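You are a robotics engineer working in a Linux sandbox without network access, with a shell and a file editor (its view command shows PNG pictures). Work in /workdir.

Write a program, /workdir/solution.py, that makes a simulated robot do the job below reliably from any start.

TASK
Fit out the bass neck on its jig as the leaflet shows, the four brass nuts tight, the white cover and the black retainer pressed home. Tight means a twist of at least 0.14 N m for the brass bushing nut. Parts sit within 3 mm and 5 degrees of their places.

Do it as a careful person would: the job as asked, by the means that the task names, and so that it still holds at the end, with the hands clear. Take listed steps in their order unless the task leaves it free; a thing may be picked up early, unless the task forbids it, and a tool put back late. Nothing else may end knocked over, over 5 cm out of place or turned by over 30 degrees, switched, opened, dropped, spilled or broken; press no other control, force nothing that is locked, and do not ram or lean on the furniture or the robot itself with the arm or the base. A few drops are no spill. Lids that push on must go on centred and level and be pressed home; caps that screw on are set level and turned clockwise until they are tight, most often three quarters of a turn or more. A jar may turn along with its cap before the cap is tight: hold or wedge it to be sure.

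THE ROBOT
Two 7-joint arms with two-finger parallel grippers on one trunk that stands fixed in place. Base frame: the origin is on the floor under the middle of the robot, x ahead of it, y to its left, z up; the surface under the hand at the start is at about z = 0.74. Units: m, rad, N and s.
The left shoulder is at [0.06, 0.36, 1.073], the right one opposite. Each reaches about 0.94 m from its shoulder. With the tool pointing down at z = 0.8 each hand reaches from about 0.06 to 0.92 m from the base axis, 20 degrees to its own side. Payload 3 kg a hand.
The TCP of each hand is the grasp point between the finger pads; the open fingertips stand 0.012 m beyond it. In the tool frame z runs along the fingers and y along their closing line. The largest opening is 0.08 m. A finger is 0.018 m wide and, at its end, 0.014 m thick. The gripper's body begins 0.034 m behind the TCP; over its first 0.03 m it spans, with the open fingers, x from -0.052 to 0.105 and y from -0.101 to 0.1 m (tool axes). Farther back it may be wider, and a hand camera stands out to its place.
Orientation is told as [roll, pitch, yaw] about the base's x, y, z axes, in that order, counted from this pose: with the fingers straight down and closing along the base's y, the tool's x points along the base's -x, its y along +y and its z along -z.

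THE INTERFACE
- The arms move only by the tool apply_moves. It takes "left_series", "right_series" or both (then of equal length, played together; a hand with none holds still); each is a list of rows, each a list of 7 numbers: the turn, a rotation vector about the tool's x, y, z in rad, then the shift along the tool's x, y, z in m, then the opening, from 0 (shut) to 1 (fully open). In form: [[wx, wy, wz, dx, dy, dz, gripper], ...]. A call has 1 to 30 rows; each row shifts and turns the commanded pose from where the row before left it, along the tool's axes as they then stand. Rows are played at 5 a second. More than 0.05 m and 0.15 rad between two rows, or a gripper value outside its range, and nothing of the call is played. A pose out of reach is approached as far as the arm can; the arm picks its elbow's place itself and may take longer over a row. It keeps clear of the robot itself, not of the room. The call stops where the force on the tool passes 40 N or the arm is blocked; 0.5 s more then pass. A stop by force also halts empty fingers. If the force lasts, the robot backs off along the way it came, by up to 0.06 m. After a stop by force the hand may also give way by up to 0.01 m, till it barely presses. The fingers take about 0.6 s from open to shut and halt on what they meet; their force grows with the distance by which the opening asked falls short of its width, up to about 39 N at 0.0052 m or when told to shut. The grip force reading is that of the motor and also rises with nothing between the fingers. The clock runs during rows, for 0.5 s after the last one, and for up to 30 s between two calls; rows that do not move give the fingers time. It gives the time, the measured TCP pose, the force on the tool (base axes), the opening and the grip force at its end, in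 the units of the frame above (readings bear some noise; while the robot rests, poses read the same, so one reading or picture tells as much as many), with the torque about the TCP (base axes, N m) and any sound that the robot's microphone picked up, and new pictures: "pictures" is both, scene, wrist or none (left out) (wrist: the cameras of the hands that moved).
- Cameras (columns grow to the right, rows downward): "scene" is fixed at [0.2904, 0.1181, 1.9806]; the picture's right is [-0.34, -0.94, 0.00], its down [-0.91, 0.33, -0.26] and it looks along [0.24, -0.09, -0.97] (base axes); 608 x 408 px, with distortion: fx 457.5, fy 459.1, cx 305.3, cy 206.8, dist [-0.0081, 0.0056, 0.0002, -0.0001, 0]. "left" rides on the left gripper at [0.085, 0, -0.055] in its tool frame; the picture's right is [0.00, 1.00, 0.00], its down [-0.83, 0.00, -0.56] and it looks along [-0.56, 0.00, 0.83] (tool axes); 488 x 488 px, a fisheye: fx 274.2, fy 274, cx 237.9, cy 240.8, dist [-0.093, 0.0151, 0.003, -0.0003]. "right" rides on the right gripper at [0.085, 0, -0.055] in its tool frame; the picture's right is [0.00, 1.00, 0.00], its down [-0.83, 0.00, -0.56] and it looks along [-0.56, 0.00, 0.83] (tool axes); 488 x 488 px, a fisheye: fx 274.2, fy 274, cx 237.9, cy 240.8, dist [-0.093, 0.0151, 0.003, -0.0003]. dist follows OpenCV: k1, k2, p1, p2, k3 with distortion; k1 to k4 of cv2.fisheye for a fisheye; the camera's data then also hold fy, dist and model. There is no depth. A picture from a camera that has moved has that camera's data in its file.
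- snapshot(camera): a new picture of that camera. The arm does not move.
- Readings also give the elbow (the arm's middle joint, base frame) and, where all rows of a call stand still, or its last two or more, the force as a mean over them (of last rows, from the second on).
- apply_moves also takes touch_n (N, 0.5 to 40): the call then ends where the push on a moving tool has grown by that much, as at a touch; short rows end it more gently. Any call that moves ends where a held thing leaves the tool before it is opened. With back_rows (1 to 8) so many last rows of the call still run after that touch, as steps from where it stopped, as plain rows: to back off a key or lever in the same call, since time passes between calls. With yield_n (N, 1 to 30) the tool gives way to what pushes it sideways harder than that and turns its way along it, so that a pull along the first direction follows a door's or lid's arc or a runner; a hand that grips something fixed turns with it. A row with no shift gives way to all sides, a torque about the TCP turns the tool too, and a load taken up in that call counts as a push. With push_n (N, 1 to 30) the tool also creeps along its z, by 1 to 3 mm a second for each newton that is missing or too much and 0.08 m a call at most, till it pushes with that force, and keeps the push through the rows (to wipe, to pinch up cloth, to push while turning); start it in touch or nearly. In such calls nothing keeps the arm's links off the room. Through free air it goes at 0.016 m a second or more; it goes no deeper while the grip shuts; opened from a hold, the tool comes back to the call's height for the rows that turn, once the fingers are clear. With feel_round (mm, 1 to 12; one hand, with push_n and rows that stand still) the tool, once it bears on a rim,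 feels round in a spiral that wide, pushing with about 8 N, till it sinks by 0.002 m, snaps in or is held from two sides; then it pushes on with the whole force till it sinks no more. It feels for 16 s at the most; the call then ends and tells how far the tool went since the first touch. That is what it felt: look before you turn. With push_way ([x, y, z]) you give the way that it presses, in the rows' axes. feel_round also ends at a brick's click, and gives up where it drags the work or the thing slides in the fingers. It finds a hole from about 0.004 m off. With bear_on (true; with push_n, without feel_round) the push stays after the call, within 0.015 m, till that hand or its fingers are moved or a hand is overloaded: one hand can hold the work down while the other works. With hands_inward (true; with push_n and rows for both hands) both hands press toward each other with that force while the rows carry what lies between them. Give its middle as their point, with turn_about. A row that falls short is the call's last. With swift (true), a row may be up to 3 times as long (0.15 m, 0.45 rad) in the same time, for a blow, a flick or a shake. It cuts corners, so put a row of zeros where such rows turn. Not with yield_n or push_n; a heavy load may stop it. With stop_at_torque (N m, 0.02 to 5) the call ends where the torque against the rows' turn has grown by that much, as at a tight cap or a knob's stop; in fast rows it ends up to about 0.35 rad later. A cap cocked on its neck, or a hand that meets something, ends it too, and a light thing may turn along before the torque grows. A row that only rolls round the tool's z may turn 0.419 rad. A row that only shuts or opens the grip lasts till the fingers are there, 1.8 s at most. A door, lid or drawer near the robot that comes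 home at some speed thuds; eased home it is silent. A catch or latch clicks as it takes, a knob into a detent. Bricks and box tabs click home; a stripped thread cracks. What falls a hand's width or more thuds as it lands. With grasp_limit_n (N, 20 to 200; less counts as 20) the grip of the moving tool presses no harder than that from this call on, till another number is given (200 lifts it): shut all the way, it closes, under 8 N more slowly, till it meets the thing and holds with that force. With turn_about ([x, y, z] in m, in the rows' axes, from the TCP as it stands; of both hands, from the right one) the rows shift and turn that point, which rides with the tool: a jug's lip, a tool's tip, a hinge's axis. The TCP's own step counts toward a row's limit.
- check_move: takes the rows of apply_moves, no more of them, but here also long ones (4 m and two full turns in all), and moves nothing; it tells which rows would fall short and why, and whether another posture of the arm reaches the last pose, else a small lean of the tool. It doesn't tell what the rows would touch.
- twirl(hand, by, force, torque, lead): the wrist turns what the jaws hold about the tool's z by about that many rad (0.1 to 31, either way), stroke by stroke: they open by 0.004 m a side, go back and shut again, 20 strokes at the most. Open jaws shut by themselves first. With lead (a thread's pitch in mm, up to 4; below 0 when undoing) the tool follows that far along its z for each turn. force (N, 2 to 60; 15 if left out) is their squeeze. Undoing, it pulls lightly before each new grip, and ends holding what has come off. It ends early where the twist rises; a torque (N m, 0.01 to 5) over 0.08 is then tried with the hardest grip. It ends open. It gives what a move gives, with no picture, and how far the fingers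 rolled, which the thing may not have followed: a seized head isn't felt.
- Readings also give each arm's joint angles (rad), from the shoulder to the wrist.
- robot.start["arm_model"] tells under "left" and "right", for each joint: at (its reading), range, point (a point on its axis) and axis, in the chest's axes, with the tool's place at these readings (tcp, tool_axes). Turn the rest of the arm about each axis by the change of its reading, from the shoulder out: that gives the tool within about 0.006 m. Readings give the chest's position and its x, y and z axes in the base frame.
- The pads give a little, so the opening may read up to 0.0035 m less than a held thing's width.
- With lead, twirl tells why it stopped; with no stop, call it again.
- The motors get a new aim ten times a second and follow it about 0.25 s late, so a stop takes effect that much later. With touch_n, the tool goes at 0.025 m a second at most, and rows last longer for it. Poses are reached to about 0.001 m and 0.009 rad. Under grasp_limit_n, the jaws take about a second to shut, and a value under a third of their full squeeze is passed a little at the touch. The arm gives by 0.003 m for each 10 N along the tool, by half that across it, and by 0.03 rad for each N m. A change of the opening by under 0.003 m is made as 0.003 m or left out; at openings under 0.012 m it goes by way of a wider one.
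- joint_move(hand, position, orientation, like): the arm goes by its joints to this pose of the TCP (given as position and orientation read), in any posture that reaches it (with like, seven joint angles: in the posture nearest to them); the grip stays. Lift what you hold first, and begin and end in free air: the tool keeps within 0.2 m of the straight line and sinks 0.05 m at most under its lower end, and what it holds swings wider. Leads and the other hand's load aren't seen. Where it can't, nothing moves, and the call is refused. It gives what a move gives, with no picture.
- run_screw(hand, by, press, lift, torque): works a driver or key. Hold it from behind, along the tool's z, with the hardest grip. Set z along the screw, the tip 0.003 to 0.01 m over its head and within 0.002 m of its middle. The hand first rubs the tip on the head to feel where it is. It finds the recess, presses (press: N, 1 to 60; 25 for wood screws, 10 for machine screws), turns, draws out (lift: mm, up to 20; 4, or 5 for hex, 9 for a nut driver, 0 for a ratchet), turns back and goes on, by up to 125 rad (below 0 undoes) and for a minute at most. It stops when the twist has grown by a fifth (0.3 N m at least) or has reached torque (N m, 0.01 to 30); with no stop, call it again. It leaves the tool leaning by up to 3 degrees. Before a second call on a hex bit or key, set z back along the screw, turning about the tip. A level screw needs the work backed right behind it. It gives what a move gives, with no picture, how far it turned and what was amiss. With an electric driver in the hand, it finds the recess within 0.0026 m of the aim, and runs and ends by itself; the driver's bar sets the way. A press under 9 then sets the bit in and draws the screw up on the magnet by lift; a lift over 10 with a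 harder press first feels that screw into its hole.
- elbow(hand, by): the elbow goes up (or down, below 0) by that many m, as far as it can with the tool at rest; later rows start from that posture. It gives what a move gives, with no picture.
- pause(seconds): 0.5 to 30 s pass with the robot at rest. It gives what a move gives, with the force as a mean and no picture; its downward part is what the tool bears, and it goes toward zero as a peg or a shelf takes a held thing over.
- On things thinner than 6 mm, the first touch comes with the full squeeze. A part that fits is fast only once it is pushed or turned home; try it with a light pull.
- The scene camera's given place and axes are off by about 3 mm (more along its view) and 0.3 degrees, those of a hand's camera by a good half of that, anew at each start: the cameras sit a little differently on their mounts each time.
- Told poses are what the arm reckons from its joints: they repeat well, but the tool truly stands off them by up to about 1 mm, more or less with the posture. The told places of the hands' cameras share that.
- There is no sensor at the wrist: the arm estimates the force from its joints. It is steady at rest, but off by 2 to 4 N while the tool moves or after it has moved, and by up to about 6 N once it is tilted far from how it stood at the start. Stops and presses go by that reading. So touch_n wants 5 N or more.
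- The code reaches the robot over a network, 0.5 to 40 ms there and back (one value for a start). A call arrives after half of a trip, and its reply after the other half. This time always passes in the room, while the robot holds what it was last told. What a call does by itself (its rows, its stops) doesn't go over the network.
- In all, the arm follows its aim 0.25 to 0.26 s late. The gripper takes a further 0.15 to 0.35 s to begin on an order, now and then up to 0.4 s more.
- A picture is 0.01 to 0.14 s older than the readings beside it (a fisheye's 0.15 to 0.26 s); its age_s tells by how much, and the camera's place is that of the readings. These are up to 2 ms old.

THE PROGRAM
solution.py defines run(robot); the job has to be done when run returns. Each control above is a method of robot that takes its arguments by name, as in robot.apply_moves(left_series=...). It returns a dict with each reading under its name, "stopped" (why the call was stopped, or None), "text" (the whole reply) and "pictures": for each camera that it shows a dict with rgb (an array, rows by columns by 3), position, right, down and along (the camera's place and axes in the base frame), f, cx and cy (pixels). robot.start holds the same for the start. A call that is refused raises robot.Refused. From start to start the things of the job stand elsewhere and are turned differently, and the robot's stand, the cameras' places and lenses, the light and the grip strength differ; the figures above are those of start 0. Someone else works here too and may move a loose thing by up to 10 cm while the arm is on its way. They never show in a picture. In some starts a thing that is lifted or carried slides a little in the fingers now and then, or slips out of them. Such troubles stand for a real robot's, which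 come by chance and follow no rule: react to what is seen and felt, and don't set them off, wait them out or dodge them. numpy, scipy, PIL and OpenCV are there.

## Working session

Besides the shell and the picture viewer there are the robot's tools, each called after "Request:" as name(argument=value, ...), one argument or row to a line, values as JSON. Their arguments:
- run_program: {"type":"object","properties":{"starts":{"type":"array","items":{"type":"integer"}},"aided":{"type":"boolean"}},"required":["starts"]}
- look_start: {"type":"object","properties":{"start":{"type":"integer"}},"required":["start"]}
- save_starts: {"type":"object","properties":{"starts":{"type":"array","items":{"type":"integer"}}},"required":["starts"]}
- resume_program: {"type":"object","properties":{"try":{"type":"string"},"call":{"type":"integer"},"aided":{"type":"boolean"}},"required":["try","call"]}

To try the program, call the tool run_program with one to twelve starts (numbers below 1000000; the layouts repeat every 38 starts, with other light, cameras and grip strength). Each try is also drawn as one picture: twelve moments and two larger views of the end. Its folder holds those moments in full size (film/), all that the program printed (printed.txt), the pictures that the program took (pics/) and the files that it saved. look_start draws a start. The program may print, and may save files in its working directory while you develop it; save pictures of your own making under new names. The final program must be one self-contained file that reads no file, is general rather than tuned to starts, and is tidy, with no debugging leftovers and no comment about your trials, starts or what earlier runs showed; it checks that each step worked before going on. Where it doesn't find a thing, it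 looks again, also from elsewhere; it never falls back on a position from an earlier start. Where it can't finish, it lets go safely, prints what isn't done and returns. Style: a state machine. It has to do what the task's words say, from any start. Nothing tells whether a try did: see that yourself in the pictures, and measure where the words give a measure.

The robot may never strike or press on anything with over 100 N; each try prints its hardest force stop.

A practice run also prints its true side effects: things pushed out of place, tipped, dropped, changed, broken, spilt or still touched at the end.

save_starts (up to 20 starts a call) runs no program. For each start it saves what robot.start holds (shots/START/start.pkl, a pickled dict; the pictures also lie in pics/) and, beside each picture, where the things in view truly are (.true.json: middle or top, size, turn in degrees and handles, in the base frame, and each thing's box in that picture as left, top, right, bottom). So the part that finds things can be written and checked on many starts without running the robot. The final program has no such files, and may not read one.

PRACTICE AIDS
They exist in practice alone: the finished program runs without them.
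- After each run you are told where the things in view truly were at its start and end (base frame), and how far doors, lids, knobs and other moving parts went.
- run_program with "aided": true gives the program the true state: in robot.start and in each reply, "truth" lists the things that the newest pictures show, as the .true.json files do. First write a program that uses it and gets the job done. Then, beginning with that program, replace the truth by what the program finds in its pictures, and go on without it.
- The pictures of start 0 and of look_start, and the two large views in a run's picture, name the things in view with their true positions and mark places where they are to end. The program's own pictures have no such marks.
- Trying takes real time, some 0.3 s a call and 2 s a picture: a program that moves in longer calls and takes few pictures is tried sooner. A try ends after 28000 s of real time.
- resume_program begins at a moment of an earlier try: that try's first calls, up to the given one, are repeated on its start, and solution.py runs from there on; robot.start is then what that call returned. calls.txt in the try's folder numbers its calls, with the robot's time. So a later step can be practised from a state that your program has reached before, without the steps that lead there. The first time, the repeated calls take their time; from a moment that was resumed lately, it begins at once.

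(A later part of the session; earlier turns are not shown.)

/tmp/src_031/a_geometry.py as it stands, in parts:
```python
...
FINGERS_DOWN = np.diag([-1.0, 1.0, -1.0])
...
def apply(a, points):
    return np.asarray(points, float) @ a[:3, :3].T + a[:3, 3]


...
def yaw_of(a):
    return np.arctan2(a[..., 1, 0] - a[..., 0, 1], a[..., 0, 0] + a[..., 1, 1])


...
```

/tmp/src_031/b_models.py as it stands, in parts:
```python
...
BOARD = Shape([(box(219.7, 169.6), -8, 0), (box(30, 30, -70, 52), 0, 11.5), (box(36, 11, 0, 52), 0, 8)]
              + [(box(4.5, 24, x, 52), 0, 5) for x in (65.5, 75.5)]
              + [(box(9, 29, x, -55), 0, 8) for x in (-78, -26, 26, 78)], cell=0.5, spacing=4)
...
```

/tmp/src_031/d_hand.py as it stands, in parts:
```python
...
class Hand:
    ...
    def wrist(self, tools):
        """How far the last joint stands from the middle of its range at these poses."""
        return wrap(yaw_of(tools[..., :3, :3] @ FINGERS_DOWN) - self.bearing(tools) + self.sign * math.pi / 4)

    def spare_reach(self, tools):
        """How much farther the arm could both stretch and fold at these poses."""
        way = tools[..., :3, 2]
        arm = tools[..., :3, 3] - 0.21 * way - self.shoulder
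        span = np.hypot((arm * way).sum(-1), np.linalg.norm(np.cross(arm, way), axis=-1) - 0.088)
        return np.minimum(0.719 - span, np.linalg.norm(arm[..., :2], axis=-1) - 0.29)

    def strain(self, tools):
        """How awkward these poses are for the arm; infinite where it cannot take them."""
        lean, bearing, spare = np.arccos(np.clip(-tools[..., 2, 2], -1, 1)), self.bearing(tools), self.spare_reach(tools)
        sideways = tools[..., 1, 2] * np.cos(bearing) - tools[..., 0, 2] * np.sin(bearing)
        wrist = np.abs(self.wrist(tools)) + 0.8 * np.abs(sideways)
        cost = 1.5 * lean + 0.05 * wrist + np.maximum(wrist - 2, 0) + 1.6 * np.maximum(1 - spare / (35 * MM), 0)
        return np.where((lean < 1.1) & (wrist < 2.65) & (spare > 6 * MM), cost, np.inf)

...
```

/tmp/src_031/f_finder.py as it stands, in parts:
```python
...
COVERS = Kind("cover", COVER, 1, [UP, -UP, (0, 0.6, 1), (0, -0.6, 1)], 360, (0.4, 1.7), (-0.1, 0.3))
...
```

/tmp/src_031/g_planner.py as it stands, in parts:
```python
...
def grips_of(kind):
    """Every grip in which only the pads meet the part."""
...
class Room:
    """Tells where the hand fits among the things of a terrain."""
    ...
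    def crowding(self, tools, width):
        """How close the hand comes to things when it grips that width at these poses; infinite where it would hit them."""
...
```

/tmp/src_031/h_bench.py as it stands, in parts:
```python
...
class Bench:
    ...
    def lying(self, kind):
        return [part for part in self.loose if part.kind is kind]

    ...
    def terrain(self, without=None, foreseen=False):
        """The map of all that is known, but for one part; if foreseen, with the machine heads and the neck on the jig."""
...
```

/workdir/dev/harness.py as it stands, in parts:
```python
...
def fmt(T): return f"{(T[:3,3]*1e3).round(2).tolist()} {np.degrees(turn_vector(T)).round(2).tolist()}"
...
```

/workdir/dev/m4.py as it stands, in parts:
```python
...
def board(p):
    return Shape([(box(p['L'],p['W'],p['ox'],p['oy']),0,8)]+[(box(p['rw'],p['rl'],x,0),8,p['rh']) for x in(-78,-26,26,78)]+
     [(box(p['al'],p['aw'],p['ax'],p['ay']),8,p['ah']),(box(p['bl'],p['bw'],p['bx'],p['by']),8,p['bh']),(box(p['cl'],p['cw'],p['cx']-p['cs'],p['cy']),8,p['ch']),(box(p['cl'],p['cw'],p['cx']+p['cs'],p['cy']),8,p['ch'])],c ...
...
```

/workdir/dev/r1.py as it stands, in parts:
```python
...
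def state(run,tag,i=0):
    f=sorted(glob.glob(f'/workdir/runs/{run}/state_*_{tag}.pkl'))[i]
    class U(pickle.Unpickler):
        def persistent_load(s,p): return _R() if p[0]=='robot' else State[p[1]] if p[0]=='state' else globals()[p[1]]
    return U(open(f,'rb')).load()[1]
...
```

Request:
run_program(
  starts=[111,109,107,132,118,121,100,101],
)

```text
start 111: the program ran to its end; ended at 1898 s after 1061 calls; force stops 0; side effects: none; picture: runs/031_start111/film.png
truly, at the start (base frame, m): machine head middle [0.523, -0.22, 0.767], turned -64.0 degrees; machine head middle [0.657, -0.421, 0.767], turned 25.0 degrees; machine head middle [0.535, -0.135, 0.767], turned -156.0 degrees; machine head middle [0.56, -0.344, 0.767], turned -85.0 degrees; bass neck middle [0.523, 0.307, 0.753], turned -87.0 degrees; headstock washer middle [0.675, -0.177, 0.757], turned -90.0 degrees; headstock washer middle [0.675, -0.229, 0.757], turned -90.0 degrees; headstock washer middle [0.675, -0.281, 0.757], turned -90.0 degrees; headstock washer middle [0.675, -0.333, 0.757], turned -90.0 degrees; bone string nut middle [0.81, 0.115, 0.746], turned 19.0 degrees; brass bushing nut middle [0.882, -0.348, 0.744], turned -89.0 degrees; brass bushing nut middle [0.6, -0.162, 0.744], turned -56.0 degrees; brass bushing nut middle [0.875, -0.222, 0.744], turned 149.0 degrees; brass bushing nut middle [0.858, -0.388, 0.744], turned -140.0 degrees; truss rod cover middle [0.924, -0.23, 0.745], turned 177.0 degrees; round string retainer middle [0.783, -0.364, 0.758], turned -74.0 degrees
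truly, at the end (base frame, m): machine head middle [0.669, 0.005, 0.797], turned 90.0 degrees; machine head middle [0.668, -0.06, 0.797], turned 90.0 degrees; machine head middle [0.761, -0.06, 0.797], turned -90.0 degrees; machine head middle [0.762, 0.005, 0.797], turned -91.0 degrees; bass neck middle [0.714, 0.267, 0.797], turned -90.0 degrees; headstock washer middle [0.739, -0.06, 0.8], turned -38.0 degrees; headstock washer middle [0.691, -0.06, 0.8], turned -39.0 degrees; headstock washer middle [0.739, 0.005, 0.8], turned -39.0 degrees; headstock washer middle [0.691, 0.005, 0.8], turned -38.0 degrees; bone string nut middle [0.714, 0.087, 0.811], turned -90.0 degrees; brass bushing nut middle [0.739, 0.005, 0.804], turned -46.0 degrees; brass bushing nut middle [0.739, -0.06, 0.804], turned -104.0 degrees; brass bushing nut middle [0.691, 0.005, 0.804], turned 151.0 degrees; brass bushing nut middle [0.691, -0.06, 0.804], turned -105.0 degrees; truss rod cover middle [0.952, -0.22, 0.745], turned 86.0 degrees; round string retainer middle [0.715, -0.027, 0.8], turned -44.0 degrees
RECOVER {'WASHERS': 2, 'COVER': 4} [1061 t=1898] real 3604

start 109: the program ran to its end; ended at 1325 s after 790 calls; force stops 0; side effects: none; picture: runs/031_start109/film.png
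truly, at the start (base frame, m): machine head middle [0.602, -0.01, 0.767], turned -4.0 degrees; machine head middle [0.51, -0.021, 0.767], turned -51.0 degrees; machine head middle [0.59, -0.132, 0.767], turned -171.0 degrees; machine head middle [0.518, -0.169, 0.767], turned -179.0 degrees; bass neck middle [0.532, 0.432, 0.753], turned -88.0 degrees; headstock washer middle [0.691, -0.047, 0.757], turned -94.0 degrees; headstock washer middle [0.688, -0.099, 0.757], turned -94.0 degrees; headstock washer middle [0.685, -0.151, 0.757], turned -94.0 degrees; headstock washer middle [0.682, -0.202, 0.757], turned -94.0 degrees; bone string nut middle [0.54, -0.259, 0.746], turned -111.0 degrees; brass bushing nut middle [0.619, -0.266, 0.744], turned -159.0 degrees; brass bushing nut middle [0.624, 0.098, 0.744], turned 104.0 degrees; brass bushing nut middle [0.671, -0.296, 0.744], turned 7.0 degrees; brass bushing nut middle [0.524, -0.093, 0.744], turned -40.0 degrees; truss rod cover middle [0.748, -0.031, 0.753], turned -9.0 degrees; round string retainer middle [0.825, -0.085, 0.758], turned 154.0 degrees
truly, at the end (base frame, m): machine head middle [0.762, 0.155, 0.797], turned -91.0 degrees; machine head middle [0.762, 0.09, 0.797], turned -91.0 degrees; machine head middle [0.668, 0.155, 0.797], turned 89.0 degrees; machine head middle [0.668, 0.09, 0.797], turned 90.0 degrees; bass neck middle [0.714, 0.416, 0.797], turned -90.0 degrees; headstock washer middle [0.691, 0.155, 0.8], turned -49.0 degrees; headstock washer middle [0.739, 0.09, 0.8], turned -140.0 degrees; headstock washer middle [0.739, 0.155, 0.8], turned -94.0 degrees; headstock washer middle [0.691, 0.09, 0.8], turned -50.0 degrees; bone string nut middle [0.714, 0.237, 0.811], turned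 -89.0 degrees; brass bushing nut middle [0.691, 0.09, 0.804], turned -164.0 degrees; brass bushing nut middle [0.739, 0.155, 0.804], turned 1.0 degrees; brass bushing nut middle [0.691, 0.155, 0.804], turned -14.0 degrees; brass bushing nut middle [0.739, 0.09, 0.804], turned -59.0 degrees; truss rod cover middle [0.715, 0.199, 0.798], turned -89.0 degrees; round string retainer middle [0.715, 0.122, 0.8], turned -129.0 degrees
DONE {'NUTS': 1} [790 t=1325] real 2892

start 107: the program ran to its end; ended at 1349 s after 794 calls; force stops 0; side effects: none; picture: runs/031_start107/film.png
truly, at the start (base frame, m): machine head middle [0.529, -0.104, 0.767], turned -90.0 degrees; machine head middle [0.632, 0.109, 0.767], turned -180.0 degrees; machine head middle [0.501, -0.301, 0.767], turned -122.0 degrees; machine head middle [0.575, -0.406, 0.767], turned -45.0 degrees; bass neck middle [0.525, 0.362, 0.753], turned -93.0 degrees; headstock washer middle [0.675, -0.127, 0.757], turned -90.0 degrees; headstock washer middle [0.675, -0.179, 0.757], turned -90.0 degrees; headstock washer middle [0.675, -0.231, 0.757], turned -90.0 degrees; headstock washer middle [0.675, -0.283, 0.757], turned -90.0 degrees; bone string nut middle [0.524, -0.176, 0.746], turned 10.0 degrees; brass bushing nut middle [0.521, -0.054, 0.744], turned 73.0 degrees; brass bushing nut middle [0.727, -0.319, 0.75], turned -153.0 degrees; brass bushing nut middle [0.611, -0.174, 0.744], turned 61.0 degrees; brass bushing nut middle [0.881, -0.24, 0.744], turned -128.0 degrees; truss rod cover middle [0.715, -0.377, 0.745], turned -125.0 degrees; round string retainer middle [0.876, -0.189, 0.75], turned 158.0 degrees
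truly, at the end (base frame, m): machine head middle [0.762, -0.01, 0.797], turned -91.0 degrees; machine head middle [0.668, 0.055, 0.797], turned 89.0 degrees; machine head middle [0.762, 0.055, 0.797], turned -90.0 degrees; machine head middle [0.669, -0.01, 0.797], turned 90.0 degrees; bass neck middle [0.714, 0.316, 0.797], turned -90.0 degrees; headstock washer middle [0.739, -0.01, 0.8], turned -40.0 degrees; headstock washer middle [0.692, -0.01, 0.8], turned -39.0 degrees; headstock washer middle [0.692, 0.055, 0.8], turned -33.0 degrees; headstock washer middle [0.739, 0.055, 0.8], turned -49.0 degrees; bone string nut middle [0.716, 0.137, 0.811], turned 91.0 degrees; brass bushing nut middle [0.691, -0.01, 0.804], turned 18.0 degrees; brass bushing nut middle [0.691, 0.055, 0.804], turned -104.0 degrees; brass bushing nut middle [0.739, -0.01, 0.804], turned 16.0 degrees; brass bushing nut middle [0.739, 0.055, 0.804], turned -103.0 degrees; truss rod cover middle [0.715, 0.099, 0.798], turned -90.0 degrees; round string retainer middle [0.715, 0.023, 0.8], turned -149.0 degrees
DONE {'RETAINER': 1} [794 t=1349] real 2804

start 132: the program ran to its end; ended at 1129 s after 633 calls; force stops 0; side effects: none; picture: runs/031_start132/film.png
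truly, at the start (base frame, m): machine head middle [0.421, -0.236, 0.767], turned 173.0 degrees; machine head middle [0.552, -0.101, 0.767], turned -7.0 degrees; machine head middle [0.467, -0.123, 0.767], turned -60.0 degrees; machine head middle [0.607, -0.337, 0.767], turned -134.0 degrees; bass neck middle [0.482, 0.398, 0.753], turned -91.0 degrees; headstock washer middle [0.656, -0.097, 0.757], turned -82.0 degrees; headstock washer middle [0.664, -0.148, 0.757], turned -82.0 degrees; headstock washer middle [0.671, -0.2, 0.757], turned -82.0 degrees; headstock washer middle [0.678, -0.251, 0.757], turned -82.0 degrees; bone string nut middle [0.673, -0.302, 0.75], turned -151.0 degrees; brass bushing nut middle [0.559, 0.066, 0.744], turned 79.0 degrees; brass bushing nut middle [0.573, 0.163, 0.744], turned 110.0 degrees; brass bushing nut middle [0.554, -0.2, 0.744], turned 159.0 degrees; brass bushing nut middle [0.76, 0.122, 0.744], turned -163.0 degrees; truss rod cover middle [0.473, -0.029, 0.745], turned -174.0 degrees; round string retainer middle [0.719, -0.101, 0.758], turned 101.0 degrees
truly, at the end (base frame, m): machine head middle [0.618, 0.106, 0.797], turned 88.0 degrees; machine head middle [0.711, 0.04, 0.797], turned -90.0 degrees; machine head middle [0.711, 0.105, 0.797], turned -90.0 degrees; machine head middle [0.618, 0.04, 0.797], turned 90.0 degrees; bass neck middle [0.663, 0.366, 0.797], turned -90.0 degrees; headstock washer middle [0.64, 0.04, 0.8], turned -37.0 degrees; headstock washer middle [0.689, 0.04, 0.8], turned -39.0 degrees; headstock washer middle [0.641, 0.105, 0.8], turned -22.0 degrees; headstock washer middle [0.689, 0.105, 0.8], turned -38.0 degrees; bone string nut middle [0.664, 0.187, 0.811], turned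 -90.0 degrees; brass bushing nut middle [0.689, 0.04, 0.804], turned 141.0 degrees; brass bushing nut middle [0.641, 0.105, 0.804], turned -161.0 degrees; brass bushing nut middle [0.641, 0.04, 0.804], turned 139.0 degrees; brass bushing nut middle [0.689, 0.105, 0.804], turned 140.0 degrees; truss rod cover middle [0.665, 0.149, 0.798], turned -90.0 degrees; round string retainer middle [0.665, 0.072, 0.8], turned 117.0 degrees
DONE {} [633 t=1129] real 2323

start 118: the program ran to its end; ended at 1170 s after 695 calls; force stops 0; side effects: none; picture: runs/031_start118/film.png
truly, at the start (base frame, m): machine head middle [0.393, -0.156, 0.767], turned -45.0 degrees; machine head middle [0.458, -0.235, 0.767], turned -107.0 degrees; machine head middle [0.48, -0.296, 0.767], turned -85.0 degrees; machine head middle [0.419, -0.444, 0.767], turned -118.0 degrees; bass neck middle [0.439, 0.282, 0.753], turned -88.0 degrees; headstock washer middle [0.575, -0.177, 0.757], turned -90.0 degrees; headstock washer middle [0.575, -0.229, 0.757], turned -90.0 degrees; headstock washer middle [0.575, -0.281, 0.757], turned -90.0 degrees; headstock washer middle [0.575, -0.333, 0.757], turned -90.0 degrees; bone string nut middle [0.408, -0.318, 0.746], turned -158.0 degrees; brass bushing nut middle [0.545, -0.047, 0.744], turned 114.0 degrees; brass bushing nut middle [0.602, -0.38, 0.744], turned -12.0 degrees; brass bushing nut middle [0.692, -0.013, 0.744], turned 148.0 degrees; brass bushing nut middle [0.484, -0.17, 0.744], turned -21.0 degrees; truss rod cover middle [0.658, -0.408, 0.745], turned -118.0 degrees; round string retainer middle [0.708, -0.478, 0.75], turned -104.0 degrees
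truly, at the end (base frame, m): machine head middle [0.662, -0.06, 0.797], turned -91.0 degrees; machine head middle [0.568, -0.06, 0.797], turned 90.0 degrees; machine head middle [0.662, 0.005, 0.797], turned -91.0 degrees; machine head middle [0.568, 0.005, 0.797], turned 89.0 degrees; bass neck middle [0.613, 0.266, 0.797], turned -90.0 degrees; headstock washer middle [0.591, 0.005, 0.8], turned -48.0 degrees; headstock washer middle [0.639, -0.059, 0.8], turned -37.0 degrees; headstock washer middle [0.639, 0.005, 0.8], turned -37.0 degrees; headstock washer middle [0.591, -0.06, 0.8], turned -51.0 degrees; bone string nut middle [0.614, 0.087, 0.811], turned 91.0 degrees; brass bushing nut middle [0.591, 0.005, 0.804], turned 136.0 degrees; brass bushing nut middle [0.591, -0.06, 0.804], turned -45.0 degrees; brass bushing nut middle [0.639, 0.005, 0.804], turned -166.0 degrees; brass bushing nut middle [0.639, -0.06, 0.804], turned -45.0 degrees; truss rod cover middle [0.615, 0.049, 0.798], turned -90.0 degrees; round string retainer middle [0.616, -0.027, 0.8], turned -64.0 degrees
DONE {} [695 t=1170] real 2522

start 121: the program ran to its end; ended at 1205 s after 750 calls; force stops 0; side effects: none; picture: runs/031_start121/film.png
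truly, at the start (base frame, m): machine head middle [0.455, -0.222, 0.767], turned 21.0 degrees; machine head middle [0.392, -0.187, 0.767], turned 174.0 degrees; machine head middle [0.391, -0.36, 0.767], turned 26.0 degrees; machine head middle [0.48, -0.367, 0.767], turned -118.0 degrees; bass neck middle [0.46, 0.326, 0.753], turned -96.0 degrees; headstock washer middle [0.58, -0.193, 0.757], turned -85.0 degrees; headstock washer middle [0.585, -0.245, 0.757], turned -85.0 degrees; headstock washer middle [0.589, -0.297, 0.757], turned -85.0 degrees; headstock washer middle [0.593, -0.349, 0.757], turned -85.0 degrees; bone string nut middle [0.818, -0.229, 0.746], turned 142.0 degrees; brass bushing nut middle [0.516, -0.146, 0.744], turned 110.0 degrees; brass bushing nut middle [0.464, -0.088, 0.744], turned -147.0 degrees; brass bushing nut middle [0.438, -0.292, 0.744], turned -27.0 degrees; brass bushing nut middle [0.611, -0.473, 0.744], turned 171.0 degrees; truss rod cover middle [0.535, -0.091, 0.745], turned -73.0 degrees; round string retainer middle [0.525, -0.446, 0.75], turned -63.0 degrees
truly, at the end (base frame, m): machine head middle [0.569, -0.059, 0.797], turned 90.0 degrees; machine head middle [0.568, 0.005, 0.797], turned 90.0 degrees; machine head middle [0.662, 0.005, 0.797], turned -90.0 degrees; machine head middle [0.662, -0.06, 0.797], turned -90.0 degrees; bass neck middle [0.614, 0.266, 0.797], turned -90.0 degrees; headstock washer middle [0.639, -0.06, 0.8], turned -37.0 degrees; headstock washer middle [0.591, -0.06, 0.8], turned -38.0 degrees; headstock washer middle [0.591, 0.005, 0.8], turned -36.0 degrees; headstock washer middle [0.639, 0.005, 0.8], turned -29.0 degrees; bone string nut middle [0.614, 0.087, 0.811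], turned 90.0 degrees; brass bushing nut middle [0.639, -0.06, 0.804], turned 74.0 degrees; brass bushing nut middle [0.591, -0.06, 0.804], turned -165.0 degrees; brass bushing nut middle [0.591, 0.005, 0.804], turned -46.0 degrees; brass bushing nut middle [0.639, 0.005, 0.804], turned -164.0 degrees; truss rod cover middle [0.615, 0.049, 0.798], turned -90.0 degrees; round string retainer middle [0.615, -0.028, 0.8], turned -19.0 degrees
DONE {'NUTS': 1} [750 t=1206] real 2515

start 100: the program ran to its end; ended at 1202 s after 671 calls; force stops 0; side effects: none; picture: runs/031_start100/film.png
truly, at the start (base frame, m): machine head middle [0.47, -0.176, 0.767], turned 176.0 degrees; machine head middle [0.548, -0.178, 0.767], turned -82.0 degrees; machine head middle [0.61, -0.428, 0.767], turned -104.0 degrees; machine head middle [0.582, -0.293, 0.767], turned -13.0 degrees; bass neck middle [0.569, 0.295, 0.753], turned -87.0 degrees; headstock washer middle [0.675, -0.127, 0.757], turned -90.0 degrees; headstock washer middle [0.675, -0.179, 0.757], turned -90.0 degrees; headstock washer middle [0.675, -0.231, 0.757], turned -90.0 degrees; headstock washer middle [0.675, -0.283, 0.757], turned -90.0 degrees; bone string nut middle [0.8, -0.049, 0.746], turned -161.0 degrees; brass bushing nut middle [0.834, 0.002, 0.744], turned 95.0 degrees; brass bushing nut middle [0.792, -0.169, 0.752], turned -18.0 degrees; brass bushing nut middle [0.591, -0.372, 0.744], turned -141.0 degrees; brass bushing nut middle [0.526, -0.279, 0.744], turned -4.0 degrees; truss rod cover middle [0.704, -0.357, 0.745], turned 140.0 degrees; round string retainer middle [0.813, 0.111, 0.75], turned 13.0 degrees
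truly, at the end (base frame, m): machine head middle [0.669, 0.055, 0.797], turned 90.0 degrees; machine head middle [0.762, -0.01, 0.797], turned -90.0 degrees; machine head middle [0.668, -0.009, 0.797], turned 88.0 degrees; machine head middle [0.762, 0.055, 0.797], turned -90.0 degrees; bass neck middle [0.714, 0.316, 0.797], turned -90.0 degrees; headstock washer middle [0.739, -0.01, 0.8], turned -54.0 degrees; headstock washer middle [0.691, -0.011, 0.8], turned -31.0 degrees; headstock washer middle [0.692, 0.055, 0.8], turned -39.0 degrees; headstock washer middle [0.739, 0.055, 0.8], turned -60.0 degrees; bone string nut middle [0.714, 0.137, 0.811], turned -89.0 degrees; brass bushing nut middle [0.691, 0.055, 0.804], turned -43.0 degrees; brass bushing nut middle [0.739, 0.055, 0.804], turned -86.0 degrees; brass bushing nut middle [0.739, -0.01, 0.804], turned -163.0 degrees; brass bushing nut middle [0.691, -0.01, 0.804], turned 17.0 degrees; truss rod cover middle [0.715, 0.099, 0.798], turned -90.0 degrees; round string retainer middle [0.715, 0.023, 0.8], turned 0.0 degrees
DONE {} [671 t=1202] real 2540

start 101: the program ran to its end; ended at 1297 s after 733 calls; force stops 0; side effects: none; picture: runs/031_start101/film.png
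truly, at the start (base frame, m): machine head middle [0.461, -0.114, 0.767], turned 0.0 degrees; machine head middle [0.522, -0.253, 0.767], turned -108.0 degrees; machine head middle [0.559, -0.326, 0.767], turned -111.0 degrees; machine head middle [0.656, -0.486, 0.767], turned 32.0 degrees; bass neck middle [0.545, 0.231, 0.753], turned -91.0 degrees; headstock washer middle [0.675, -0.227, 0.757], turned -90.0 degrees; headstock washer middle [0.675, -0.279, 0.757], turned -90.0 degrees; headstock washer middle [0.675, -0.331, 0.757], turned -90.0 degrees; headstock washer middle [0.675, -0.383, 0.757], turned -90.0 degrees; bone string nut middle [0.549, -0.399, 0.746], turned -176.0 degrees; brass bushing nut middle [0.742, -0.296, 0.752], turned 120.0 degrees; brass bushing nut middle [0.568, -0.497, 0.744], turned 132.0 degrees; brass bushing nut middle [0.801, -0.046, 0.744], turned 109.0 degrees; brass bushing nut middle [0.89, -0.435, 0.744], turned 66.0 degrees; truss rod cover middle [0.717, -0.173, 0.745], turned 2.0 degrees; round string retainer middle [0.725, -0.411, 0.758], turned 11.0 degrees
truly, at the end (base frame, m): machine head middle [0.668, -0.045, 0.797], turned 90.0 degrees; machine head middle [0.762, -0.11, 0.797], turned -90.0 degrees; machine head middle [0.762, -0.045, 0.797], turned -90.0 degrees; machine head middle [0.669, -0.11, 0.797], turned 90.0 degrees; bass neck middle [0.713, 0.216, 0.797], turned -90.0 degrees; headstock washer middle [0.691, -0.045, 0.8], turned -53.0 degrees; headstock washer middle [0.739, -0.11, 0.8], turned -86.0 degrees; headstock washer middle [0.739, -0.045, 0.8], turned -36.0 degrees; headstock washer middle [0.691, -0.11, 0.8], turned -51.0 degrees; bone string nut middle [0.715, 0.037, 0.811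], turned 91.0 degrees; brass bushing nut middle [0.739, -0.11, 0.804], turned 121.0 degrees; brass bushing nut middle [0.691, -0.11, 0.804], turned 121.0 degrees; brass bushing nut middle [0.739, -0.045, 0.804], turned 133.0 degrees; brass bushing nut middle [0.691, -0.045, 0.804], turned 133.0 degrees; truss rod cover middle [0.715, -0.001, 0.798], turned -90.0 degrees; round string retainer middle [0.716, -0.078, 0.8], turned 41.0 degrees
DONE {'MACHINE_HEADS': 1} [733 t=1297] real 2846
```

```bash
cd /workdir; awk '/STATE COVER/{f=1} f' runs/031_start111/trace.txt | cut -c1-220 | head -120; sort -n /tmp/mem.log | tail -3; pkill -f mem.log
```

```text
[735 t=1205] STATE COVER real 2482
[735 t=1205] DRAG cover right 4.8 lean 32 by [-80.  -0.   0.]
[737 t=1211]  sure cover [-1.68, -1.34, -0.04] [-0.0, 0.0, 0.1] s=0.81 n=136
[740 t=1217]  push 6 {} went [-77.6, -0.6, -9.7] z 755.5 F [9.4, 0.4, 6.1] []
[746 t=1232]  examine cover [845.08, -231.35, 739.96] [0.0, -0.0, 177.35] -> []
[752 t=1247]  found in 1s [('cove', [923.0, -228.0, 745.0], np.float64(0.7), 31)]
[756 t=1255]  examine cover [924.04, -225.98, 740.64] [-5.16, -44.63, 161.14] -> ['[923.94, -225.97, 740.58] [-5.03, -44.72, 161.47]']
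[756 t=1255]  search_near [ 0.845 -0.231  0.745] missing {}
[756 t=1255] DRAG cover right 6.0 lean 35 by [-77. -21.   0.]
[758 t=1261]  sure cover [-1.31, -0.85, -0.05] [0.0, 0.0, 1.38] s=0.67 n=128
[761 t=1267]  push 6 {} went [-75.7, -20.6, -14.3] z 756.2 F [5.5, 2.8, 5.5] []
[767 t=1282]  examine cover [846.93, -247.43, 740.53] [-4.53, -45.08, 162.77] -> []
[779 t=1312]  found in 1s [('cove', [922.0, -227.0, 745.0], np.float64(0.73), 31)]
[783 t=1328]  examine cover [923.22, -225.08, 740.66] [-5.41, -44.46, 160.51] -> ['[923.1, -225.1, 740.55] [-5.45, -44.42, 160.38]']
[783 t=1328]  search_near [ 0.846 -0.25   0.745] missing {}
[783 t=1328] DRAG cover right 6.7 lean 38 by [ -80. -139.    0.]
[785 t=1332]  sure cover [-1.15, -1.76, -0.07] [0.0, 0.0, 1.14] s=0.66 n=126
COVER: the cover is not where it was
[786 t=1333] STATE RECOVER real 2677
[797 t=1350]  examine cover [923.1, -225.1, 740.55] [-5.45, -44.42, 160.38] -> ['[922.85, -225.3, 740.63] [-5.44, -44.43, 160.42]']
[797 t=1350]  found in 0s []
[797 t=1350]  search_near [ 0.922 -0.228  0.745] missing {}
[803 t=1365]  anchor [-0.09, 0.39, -0.05] [-0.04, -0.0, -0.0] s=0.63 n=2440
[804 t=1367] STATE COVER real 2730
[804 t=1367] DRAG cover right 6.6 lean 38 by [ -80. -139.    0.]
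[807 t=1377]  sure cover [-1.24, -1.5, -0.06] [-0.0, 0.0, 1.54] s=0.66 n=128
[810 t=1386]  push 6 {} went [-79.2, -139.7, -11.5] z 756.2 F [3.2, 5.2, 5.5] []
[816 t=1402]  examine cover [842.41, -366.5, 740.57] [-4.88, -44.83, 161.86] -> []
[822 t=1419]  found in 1s [('cove', [926.0, -229.0, 745.0], np.float64(0.76), 31)]
[826 t=1428]  examine cover [927.51, -227.28, 740.7] [-11.73, -39.4, 142.25] -> ['[927.32, -227.38, 740.67] [-11.84, -39.31, 141.9]']
[826 t=1428]  search_near [ 0.842 -0.369  0.745] missing {}
[826 t=1428] DRAG cover right 5.6 lean 38 by [-42.  24.   0.]
[828 t=1432]  sure cover [-1.48, -1.08, -0.06] [0.0, 0.0, 0.69] s=0.63 n=126
[831 t=1437]  push 6 {} went [-40.4, 22.9, -10.9] z 756.9 F [6.5, -1.6, 6.6] []
[837 t=1446]  examine cover [885.44, -205.55, 740.61] [-11.63, -39.49, 142.57] -> []
[843 t=1463]  found in 1s [('cove', [924.0, -229.0, 745.0], np.float64(0.75), 31)]
[847 t=1469]  examine cover [925.98, -226.91, 740.56] [-14.84, -36.46, 131.63] -> ['[926.17, -227.04, 740.6] [-14.84, -36.46, 131.64]']
[847 t=1469]  search_near [ 0.884 -0.208  0.745] missing {}
[847 t=1469] DRAG cover right 5.1 lean 38 by [-46.  12.   0.]
[849 t=1474]  sure cover [-1.89, -0.94, -0.08] [0.0, 0.0, 1.03] s=0.65 n=130
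[852 t=1478]  push 6 {} went [-45.0, 10.8, -10.3] z 756.8 F [7.7, 0.3, 5.6] []
[858 t=1487]  examine cover [879.29, -217.18, 740.52] [-14.57, -36.73, 132.62] -> []
[864 t=1504]  found in 1s [('cove', [925.0, -229.0, 745.0], np.float64(0.76), 31)]
[868 t=1511]  examine cover [927.16, -226.9, 740.62] [-15.53, -35.75, 129.07] -> ['[927.1, -226.88, 740.57] [-15.5, -35.79, 129.2]']
[868 t=1511]  search_near [ 0.877 -0.219  0.745] missing {}
[868 t=1511] DRAG cover right 5.1 lean 38 by [-46.  12.   0.]
[870 t=1515]  sure cover [-2.09, -1.21, -0.07] [0.0, 0.0, 0.09] s=0.59 n=130
[873 t=1520]  push 6 {} went [-45.0, 10.8, -10.5] z 757.1 F [6.9, -1.5, 4.8] []
[879 t=1530]  examine cover [880.01, -217.3, 740.51] [-15.48, -35.81, 129.29] -> []
[885 t=1547]  found in 1s [('cove', [925.0, -228.0, 745.0], np.float64(0.75), 31)]
[889 t=1554]  examine cover [927.41, -226.49, 740.63] [-15.77, -35.51, 128.19] -> ['[927.45, -226.51, 740.63] [-15.78, -35.49, 128.14]']
[889 t=1554]  search_near [ 0.878 -0.219  0.745] missing {}
[889 t=1554] DRAG cover right 5.2 lean 38 by [-46.  12.   0.]
[891 t=1558]  sure cover [-2.05, -1.42, -0.07] [0.0, 0.0, -0.03] s=0.62 n=130
[894 t=1563]  push 6 {} went [-45.1, 11.6, -10.0] z 757.1 F [6.6, 1.9, 6.0] []
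[900 t=1571]  examine cover [880.3, -216.33, 740.56] [-15.79, -35.49, 128.12] -> []
[906 t=1589]  found in 1s [('cove', [926.0, -228.0, 745.0], np.float64(0.77), 31)]
[910 t=1596]  examine cover [927.9, -226.54, 740.59] [-16.25, -35.0, 126.36] -> ['[927.76, -226.54, 740.55] [-16.22, -35.03, 126.48]']
[910 t=1596]  search_near [ 0.878 -0.218  0.745] missing {}
[910 t=1596] DRAG cover right 5.1 lean 38 by [-46.  12.   0.]
[912 t=1600]  sure cover [-2.06, -0.86, -0.08] [0.0, 0.0, 0.05] s=0.63 n=130
[915 t=1605]  push 6 {} went [-45.6, 11.6, -10.7] z 756.6 F [6.8, 1.7, 6.3] []
[921 t=1614]  examine cover [880.1, -215.8, 740.47] [-16.2, -35.05, 126.53] -> []
[927 t=1632]  found in 1s [('cove', [926.0, -228.0, 745.0], np.float64(0.78), 31)]
[931 t=1638]  examine cover [928.12, -226.38, 740.59] [-16.54, -34.68, 125.22] -> ['[928.18, -226.51, 740.57] [-16.5, -34.73, 125.38]']
[931 t=1638]  search_near [ 0.878 -0.217  0.745] missing {}
[931 t=1638] DRAG cover right 5.0 lean 40 by [-77.  21.   0.]
[933 t=1644]  sure cover [-1.66, -0.56, -0.06] [-0.0, 0.0, -0.64] s=0.67 n=126
[936 t=1650]  push 6 {} went [-76.6, 20.9, -12.0] z 758.0 F [7.5, 1.1, 6.5] []
[943 t=1665]  examine cover [849.92, -206.18, 740.51] [-16.66, -34.56, 124.77] -> []
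[949 t=1677]  found in 1s [('cove', [927.0, -227.0, 745.0], np.float64(0.71), 31)]
[953 t=1684]  examine cover [929.05, -225.07, 740.6] [-16.65, -34.57, 124.81] -> ['[929.02, -224.85, 740.62] [-16.65, -34.56, 124.79]']
[953 t=1684]  search_near [ 0.848 -0.208  0.745] missing {}
[953 t=1684] DRAG cover right 5.2 lean 38 by [-46.  12.   0.]
[955 t=1688]  sure cover [-1.92, -0.78, -0.07] [0.0, 0.0, -0.52] s=0.65 n=126
[958 t=1693]  push 6 {} went [-45.4, 11.4, -10.5] z 757.1 F [6.3, 0.6, 3.4] []
[964 t=1702]  examine cover [881.7, -214.22, 740.55] [-16.78, -34.42, 124.28] -> []
[970 t=1719]  found in 1s [('cove', [927.0, -226.0, 745.0], np.float64(0.77), 31)]
[974 t=1724]  examine cover [929.53, -225.03, 740.61] [-16.88, -34.31, 123.86] -> ['[929.54, -225.14, 740.6] [-16.9, -34.29, 123.8]']
[974 t=1724]  search_near [ 0.88  -0.216  0.745] missing {}
[974 t=1724] DRAG cover right 5.1 lean 40 by [-77.  21.   0.]
[976 t=1730]  sure cover [-1.49, -0.89, -0.06] [-0.0, 0.0, -0.57] s=0.68 n=126
[979 t=1736]  push 6 {} went [-77.4, 20.2, -11.8] z 758.9 F [8.5, 2.4, 7.3] []
[987 t=1755]  examine cover [850.65, -205.82, 740.53] [-17.04, -34.14, 123.26] -> []
[995 t=1775]  found in 1s [('cove', [927.0, -227.0, 745.0], np.float64(0.72), 31)]
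[999 t=1783]  examine cover [929.57, -225.13, 740.68] [-16.85, -34.35, 124.0] -> ['[929.29, -225.07, 740.58] [-16.84, -34.36, 124.05]']
[999 t=1783]  search_near [ 0.849 -0.207  0.745] missing {}
[999 t=1783] DRAG cover right 5.1 lean 40 by [-77.  21.   0.]
[1001 t=1788]  sure cover [-1.49, -0.61, -0.06] [-0.0, 0.0, -1.17] s=0.68 n=126
[1004 t=1794]  push 6 {} went [-75.6, 19.8, -12.4] z 758.2 F [7.4, 1.1, 7.2] []
[1011 t=1809]  examine cover [852.2, -205.88, 740.52] [-17.12, -34.05, 122.93] -> []
[1017 t=1820]  found in 1s [('cove', [952.0, -220.0, 745.0], np.float64(0.73), 31)]
[1021 t=1826]  examine cover [954.62, -220.47, 740.67] [-24.99, -22.98, 82.95] -> ['[954.44, -220.5, 740.65] [-24.98, -22.99, 82.99]']
[1021 t=1826]  search_near [ 0.85  -0.207  0.745] missing {}
COVER: no grip serves for the part as it lies
[1022 t=1828] STATE RECOVER real 3496
[1033 t=1842]  examine cover [954.44, -220.5, 740.65] [-24.98, -22.99, 82.99] -> ['[953.84, -220.63, 740.71] [-24.88, -23.17, 83.64]']
[1033 t=1842]  found in 0s []
[1033 t=1842]  search_near [ 0.952 -0.22   0.745] missing {}
[1039 t=1858]  anchor [0.35, -0.22, 0.32] [-0.06, -0.11, -0.01] s=0.64 n=2440
[1040 t=1859] STATE COVER real 3544
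COVER: no grip serves for the part as it lies
[1041 t=1861] STATE RECOVER real 3547
[1052 t=1878]  examine cover [953.84, -220.63, 740.71] [-24.88, -23.17, 83.64] -> ['[954.12, -220.59, 740.7] [-24.94, -23.06, 83.25]']
[1052 t=1878]  found in 0s []
[1052 t=1878]  search_near [ 0.951 -0.22   0.745] missing {}
[1058 t=1894]  anchor [-0.06, 0.07, -0.07] [0.03, 0.0, -0.02] s=0.63 n=2442
[1059 t=1895] STATE COVER real 3600
COVER: no grip serves for the part as it lies
[1060 t=1897] STATE RECOVER real 3602
2737 360/17 358/17 358/16 358/18 354/16 325/17 324/16 324/16 21/0 
2789 370/17 360/20 360/16 360/20 358/16 358/15 358/18 304/15 21/0 
2806 370/17 360/19 360/15 360/19 358/15 358/15 358/17 304/15 21/0 
```

```bash
cd /workdir && for s in 111 109 107 121 101; do echo "== $s"; grep -n -B4 -A9 "^\(WASHERS\|NUTS\|RETAINER\|MACHINE_HEADS\):" runs/031_start$s/trace.txt | grep -v "anchor" | cut -c1-200; done
```

```text
== 111
71-[210 t=410]  seen_in washer 1/1 True s=0.73 n=63 tones [0.25, 0.07, -0.01] off [1.8, -0.4, 2.0] 
72-[210 t=410] MOVE washer [675.0, -333.0, 757.0] seat right>right cost 0.0 lean 0,0 w23 p0.0
73-[212 t=413]  sure washer [-0.49, 0.43, 0.0] [-0.0, -0.0, 0.11] s=0.77 n=93
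74-[215 t=417]  grasp w 0.0206 want 0.0226 miss [-0.78, 0.0, -0.61]
75:WASHERS: the washer has slipped out of the fingers
76-[218 t=420] STATE RECOVER real 694
77-[226 t=436]  found in 4s [('wash', [671.0, -247.0, 749.0], np.float64(0.62), 0)]
78-[230 t=449]  examine washer [671.06, -247.12, 748.0] [-0.0, -0.0, -0.4] -> ['[671.2, -246.97, 748.03] [-0.0, 0.0, -0.24]']
79-[230 t=449]  search_near [ 0.682 -0.188  0.812] missing {}
81-[237 t=465] STATE WASHERS real 735
82-[237 t=465] MOVE washer [671.0, -247.0, 749.0] seat right>right cost 2.8 lean 0,0 w23 p2.8
83-[239 t=470]  sure washer [-0.26, -0.13, 0.01] [0.0, -0.0, -0.01] s=0.80 n=94
84-[242 t=473]  grasp w 0.0206 want 0.0226 miss [-0.77, 0.0, -1.36]
85:WASHERS: the washer has slipped out of the fingers
86-[245 t=477] STATE RECOVER real 751
87-[253 t=493]  found in 1s [('wash', [671.0, -246.0, 749.0], np.float64(0.65), 0)]
88-[253 t=493]  search_near [ 0.675 -0.199  0.79 ] missing {}
90-[260 t=508] STATE WASHERS real 800
91-[260 t=508] MOVE washer [671.0, -246.0, 749.0] seat right>right cost 2.8 lean 0,0 w23 p2.8
92-[262 t=513]  sure washer [0.02, -0.19, 0.01] [0.0, -0.0, -0.03] s=0.78 n=94
93-[265 t=517]  grasp w 0.0206 want 0.0226 miss [0.08, 0.0, -1.18]
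94-[268 t=522]  inhand [-0.4, 0.2, -0.2] [-0.1, -0.3, 0.0] s=0.91/0.91 n=70  0.0206
== 109
137-[559 t=936]  seen_in brass nut 3/3 True s=0.70 n=330 tones [-0.11, 0.76, 0.13] off [-0.5, -0.2, -0.3] 
138-[560 t=938] STATE NUTS real 2003
139-[560 t=938] MOVE brass nut [670.0, -295.0, 744.0] seat right>right cost 1.0 lean 10,10 w19 p0.0
140-[563 t=945]  sure brass nut [0.54, 0.23, 0.0] [0.0, -0.0, 1.73] s=0.19 n=123
141:NUTS: the brass nut is not where it was
142-[564 t=946] STATE RECOVER real 2017
143-[571 t=960]  found in 1s [('bras', [625.0, -315.0, 744.0], np.float64(0.7), 0)]
144-[571 t=960]  search_near [ 0.67  -0.295  0.744] missing {}
146-[579 t=981] STATE NUTS real 2070
147-[579 t=981] MOVE brass nut [625.0, -315.0, 744.0] seat right>right cost 0.9 lean 10,10 w19 p0.0
148-[581 t=985]  sure brass nut [-0.31, 0.02, 0.02] [0.0, -0.0, 0.28] s=0.81 n=123
149-[584 t=988]  grasp w 0.0184 want 0.019 miss [0.48, 0.0, -1.04]
150-[587 t=994]  inhand [-0.4, 0.3, -0.2] [0.1, -0.2, 0.4] s=0.90/0.90 n=75  0.0184
== 107
211-[709 t=1200]  inhand [-0.1, 0.0, -0.0] [0.1, 0.0, -0.0] s=0.68/0.68 n=69  0.0179
212-[709 t=1200]  drift [0.49, -0.24, -0.24] s=0.64 n=384
213-[713 t=1207]  bears_on -0.09
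214-[713 t=1207]  insert False off [-0.04, 0.93, 6.01] [-0.04, -0.14, -0.22]
215:RETAINER: the retainer does not go into its seat
216-[715 t=1209] STATE RECOVER real 2541
217-[726 t=1226]  examine retainer [492.25, 31.65, 739.68] [-0.15, 0.29, 60.29] -> ['[492.1, 28.16, 739.98] [-0.09, -1.01, 141.86]']
218-[733 t=1242]  found in 0s []
219-[733 t=1242]  search_near [0.715 0.023 0.793] missing {}
221-[740 t=1256] STATE RETAINER real 2617
222-[740 t=1256] MOVE retainer [492.0, 28.0, 750.0] seat right>right cost 0.0 lean 1,0 w19 p0.0
223-[742 t=1260]  sure retainer [0.06, 0.18, -0.0] [0.0, 0.0, 0.31] s=0.62 n=67
224-[745 t=1264]  grasp w 0.0179 want 0.0188 miss [-0.36, 0.0, 0.07]
== 121
119-[462 t=748]  seen_in brass nut 3/3 True s=0.64 n=335 tones [-0.19, 0.72, 0.12] off [-0.8, 0.0, -0.5] 
120-[463 t=750] STATE NUTS real 1487
121-[463 t=750] MOVE brass nut [438.0, -292.0, 744.0] seat right>right cost 0.0 lean 0,0 w19 p0.0
122-[465 t=755]  sure brass nut [-0.03, -0.48, -0.0] [0.0, -0.0, -0.61] s=0.11 n=125
123:NUTS: the brass nut is not where it was
124-[466 t=756] STATE RECOVER real 1497
125-[473 t=771]  found in 1s [('bras', [474.0, -380.0, 744.0], np.float64(0.74), 0)]
126-[473 t=771]  search_near [ 0.438 -0.292  0.744] missing {}
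128-[480 t=784] STATE NUTS real 1534
129-[480 t=784] MOVE brass nut [611.0, -473.0, 744.0] seat right>right cost 0.0 lean 0,0 w19 p0.0
130-[482 t=788]  sure brass nut [0.53, -0.12, 0.02] [0.0, -0.0, -1.66] s=0.81 n=124
131-[485 t=792]  grasp w 0.0183 want 0.019 miss [0.53, 0.0, -0.13]
132-[488 t=798]  inhand [-0.6, -0.1, -0.3] [0.0, -0.7, -0.4] s=0.88/0.88 n=85  0.0186
== 101
10-[69 t=170] STATE MACHINE_HEADS real 333
11-[69 t=170] MOVE machine head [522.0, -253.0, 767.0] seat right>right cost 0.0 lean 0,0 w14 p0.0
12-[71 t=176]  sure machine head [0.17, -0.73, -0.02] [-0.0, 0.0, 0.07] s=0.54 n=247
13-[74 t=179]  grasp w 0.0129 want 0.0137 miss [-0.29, 0.0, -0.21]
14:MACHINE_HEADS: the machine head has slipped out of the fingers
15-[77 t=184] STATE RECOVER real 352
16-[85 t=198]  seen_in machine head 3/3 False s=0.42 n=712 tones [0.18, 0.09, 0.03] off [5.4, -4.9, -4.6] 
17-[85 t=198]  seen_in machine head 3/3 False s=0.43 n=687 tones [-0.38, 0.44, 0.09] off [4.5, 4.6, -3.9] 
18-[85 t=198]  seen_in machine head 3/3 False s=0.38 n=699 tones [0.36, 0.46, 0.07] off [-0.0, 7.5, -0.5] 
19-[85 t=198]  seen_in machine head 3/3 False s=0.43 n=572 tones [0.23, 0.47, 0.07] off [5.5, 0.1, -7.0] 
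20-[85 t=198]  found in 25s [('mach', [769.0, -106.0, 789.0], np.float64(0.53), 38)]
21-[89 t=235]  examine machine head [740.4, -123.31, 779.67] [-26.6, 26.94, 18.88] -> ['[740.66, -123.35, 780.98] [-26.74, 27.91, 19.35]']
22-[89 t=235]  search_near [ 0.762 -0.11   0.839] missing {'cover': 1}
23-[90 t=237] STATE MACHINE_HEADS real 431
```

```bash
cd /workdir/dev && grep -n "BODY_BOXES\|def finger_boxes" -A3 ../src/b_models.py ../src/c_camera.py ../src/a_geometry.py | head -40; grep -n "^COVER\b\|^COVER \|^COVERS" -A4 ../src/*.py | head -30; cat > q21.py <<'E'
from r1 import *
job=state('031_start111','COVER',0); b=job.fitter.bench; part=b.lying(COVERS)[0]
pl=job.planner; h=pl.hands[0]; room=Room(b.terrain(part))
print(fmt(part.place) if 'fmt' in globals() else part.place.round(3), 'board',b.board[:3,3].round(3),apply(b.board,BOARD.corners).max(0).round(3),apply(b.board,BOARD.corners).min(0).round(3))
G=grips_of(COVERS); T=part.place@np.array([g.tool for g in G])
lean=np.degrees(np.arccos(np.clip(-T[:,2,2],-1,1)))
for i,g in enumerate(G):
    if lean[i]<64 and T[i,0,2]>0.3:
        cr=room.crowding(T[i][None],g.width)[0]
        if np.isfinite(cr) and h.spare_reach(T[i])>-0.012 or np.isfinite(h.strain(T[i])) and lean[i]<50:
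            print(round(g.width*1e3),'lean',round(lean[i]),'yaw',round(math.degrees(yaw_of(T[i,:3,:3]@FINGERS_DOWN))),'spare',round(h.spare_reach(T[i])*1e3),'wrist',round(float(h.wrist(T[i])),2),'strain',round(float(h.strain(T[i])),1),'crowd',cr,'pen',round(g.penalty,2))
E
python3 q21.py
```

```text
../src/c_camera.py:9:def finger_boxes(width):
../src/c_camera.py-10-    """The pads and the upper fingers as (low, high) corners in the tool's frame."""
../src/c_camera.py-11-    half = width / 2 / MM
../src/c_camera.py-12-    one = np.array([((-9, half, -8), (9, half + 14, 12)), ((-10, half + 5, -16), (10, half + 20, -8)),
--
../src/c_camera.py:18:BODY_BOXES = np.array([((-19, -102, -105), (19, 102, -34)), ((-52, -17, -81), (-19, 17, -45)),
../src/c_camera.py-19-                       ((72, -14, -85), (107, 14, -50)), ((-48, -48, -210), (48, 48, -100))]) * MM
../src/c_camera.py-20-
../src/c_camera.py-21-
--
../src/c_camera.py:84:        for low, high in [*finger_boxes(self.width), BODY_BOXES[0]]:
../src/c_camera.py-85-            a, b = (low - 1.2 * MM - eye) * rate, (high + 1.2 * MM - eye) * rate
../src/c_camera.py-86-            enter, leave = np.minimum(a, b).max(-1), np.maximum(a, b).min(-1)
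../src/c_camera.py-87-            seen &= ~((enter < leave) & (enter < 1) & (leave > 0))
../src/b_models.py:46:COVER = Shape([(mirrored([(20.2, 2.6), (18.7, 4.5), (2.3, 9.05), (-17.8, 10.8), (-19.9, 8.7)]), 6.7, 9.8)]
../src/b_models.py-47-              + [(disc(3.2, x, sides=8), 0, 6.7) for x in (-11, 11)], spacing=1.2)
../src/b_models.py-48-RETAINER = Shape([(disc(4.9, sides=16), 0, 8.6), (disc(9), 8.6, 14.6), (disc(18.8, sides=32), 14.6, 19.5)], spacing=1.2)
--
../src/f_finder.py:65:COVERS = Kind("cover", COVER, 1, [UP, -UP, (0, 0.6, 1), (0, -0.6, 1)], 360, (0.4, 1.7), (-0.1, 0.3))
../src/f_finder.py-66-KINDS = (HEADS, COVERS, BONES, NUTS, WASHERS, RETAINERS)
../src/f_finder.py-67-
../src/f_finder.py-68-Sighting = collections.namedtuple("Sighting", "kind place score")
../src/f_finder.py-69-SURE, LIKELY = 0.62, 0.42
[924.36, -229.41, 740.0] [-0.0, -0.0, 177.24] board [ 0.73  -0.255  0.748] [ 0.815 -0.145  0.76 ] [ 0.645 -0.365  0.74 ]
22 lean 35 yaw 177 spare 8 wrist 2.16 strain 2.5 crowd inf pen 0.3
22 lean 35 yaw 177 spare 9 wrist 2.16 strain 2.5 crowd inf pen 0.55
22 lean 40 yaw 177 spare 9 wrist 2.16 strain 2.6 crowd inf pen 0.0
22 lean 40 yaw 177 spare 12 wrist 2.16 strain 2.5 crowd inf pen 0.3
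22 lean 40 yaw 177 spare 10 wrist 2.16 strain 2.5 crowd inf pen 0.25
22 lean 40 yaw 177 spare 7 wrist 2.16 strain 2.7 crowd inf pen 0.55
22 lean 40 yaw 177 spare 14 wrist 2.16 strain 2.4 crowd inf pen 0.55
22 lean 45 yaw 177 spare 12 wrist 2.16 strain 2.6 crowd inf pen 0.0
22 lean 45 yaw 177 spare 9 wrist 2.16 strain 2.7 crowd inf pen 0.3
22 lean 45 yaw 177 spare 15 wrist 2.16 strain 2.5 crowd inf pen 0.3
22 lean 45 yaw 177 spare 14 wrist 2.16 strain 2.5 crowd inf pen 0.25
22 lean 45 yaw 177 spare 11 wrist 2.16 strain 2.7 crowd inf pen 0.55
22 lean 45 yaw 177 spare 16 wrist 2.16 strain 2.4 crowd inf pen 0.55
22 lean 50 yaw 177 spare 13 wrist 2.16 strain 2.7 crowd inf pen 0.0
22 lean 50 yaw 177 spare 11 wrist 2.16 strain 2.8 crowd inf pen 0.3
22 lean 50 yaw 177 spare 15 wrist 2.16 strain 2.6 crowd inf pen 0.3
22 lean 50 yaw 177 spare 15 wrist 2.16 strain 2.6 crowd inf pen 0.25
22 lean 50 yaw 177 spare 13 wrist 2.16 strain 2.7 crowd inf pen 0.55
22 lean 50 yaw 177 spare 17 wrist 2.16 strain 2.5 crowd inf pen 0.55
22 lean 50 yaw -3 spare 13 wrist -0.98 strain 2.4 crowd inf pen 0.0
22 lean 50 yaw -3 spare 15 wrist -0.98 strain 2.3 crowd inf pen 0.3
22 lean 50 yaw -3 spare 11 wrist -0.98 strain 2.5 crowd inf pen 0.3
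22 lean 50 yaw -3 spare 15 wrist -0.98 strain 2.3 crowd inf pen 0.25
22 lean 50 yaw -3 spare 17 wrist -0.98 strain 2.2 crowd inf pen 0.55
22 lean 50 yaw -3 spare 13 wrist -0.98 strain 2.4 crowd inf pen 0.55
22 lean 45 yaw -3 spare 12 wrist -0.98 strain 2.3 crowd inf pen 0.0
22 lean 45 yaw -3 spare 15 wrist -0.98 strain 2.2 crowd inf pen 0.3
22 lean 45 yaw -3 spare 9 wrist -0.98 strain 2.4 crowd inf pen 0.3
22 lean 45 yaw -3 spare 14 wrist -0.98 strain 2.2 crowd inf pen 0.25
22 lean 45 yaw -3 spare 16 wrist -0.98 strain 2.1 crowd inf pen 0.55
22 lean 45 yaw -3 spare 11 wrist -0.98 strain 2.3 crowd inf pen 0.55
22 lean 40 yaw -3 spare 9 wrist -0.98 strain 2.3 crowd inf pen 0.0
22 lean 40 yaw -3 spare 12 wrist -0.98 strain 2.1 crowd inf pen 0.3
22 lean 40 yaw -3 spare 10 wrist -0.98 strain 2.2 crowd inf pen 0.25
22 lean 40 yaw -3 spare 14 wrist -0.98 strain 2.1 crowd inf pen 0.55
22 lean 40 yaw -3 spare 7 wrist -0.98 strain 2.4 crowd inf pen 0.55
22 lean 35 yaw -3 spare 8 wrist -0.98 strain 2.2 crowd inf pen 0.3
22 lean 35 yaw -3 spare 9 wrist -0.98 strain 2.2 crowd inf pen 0.55
```

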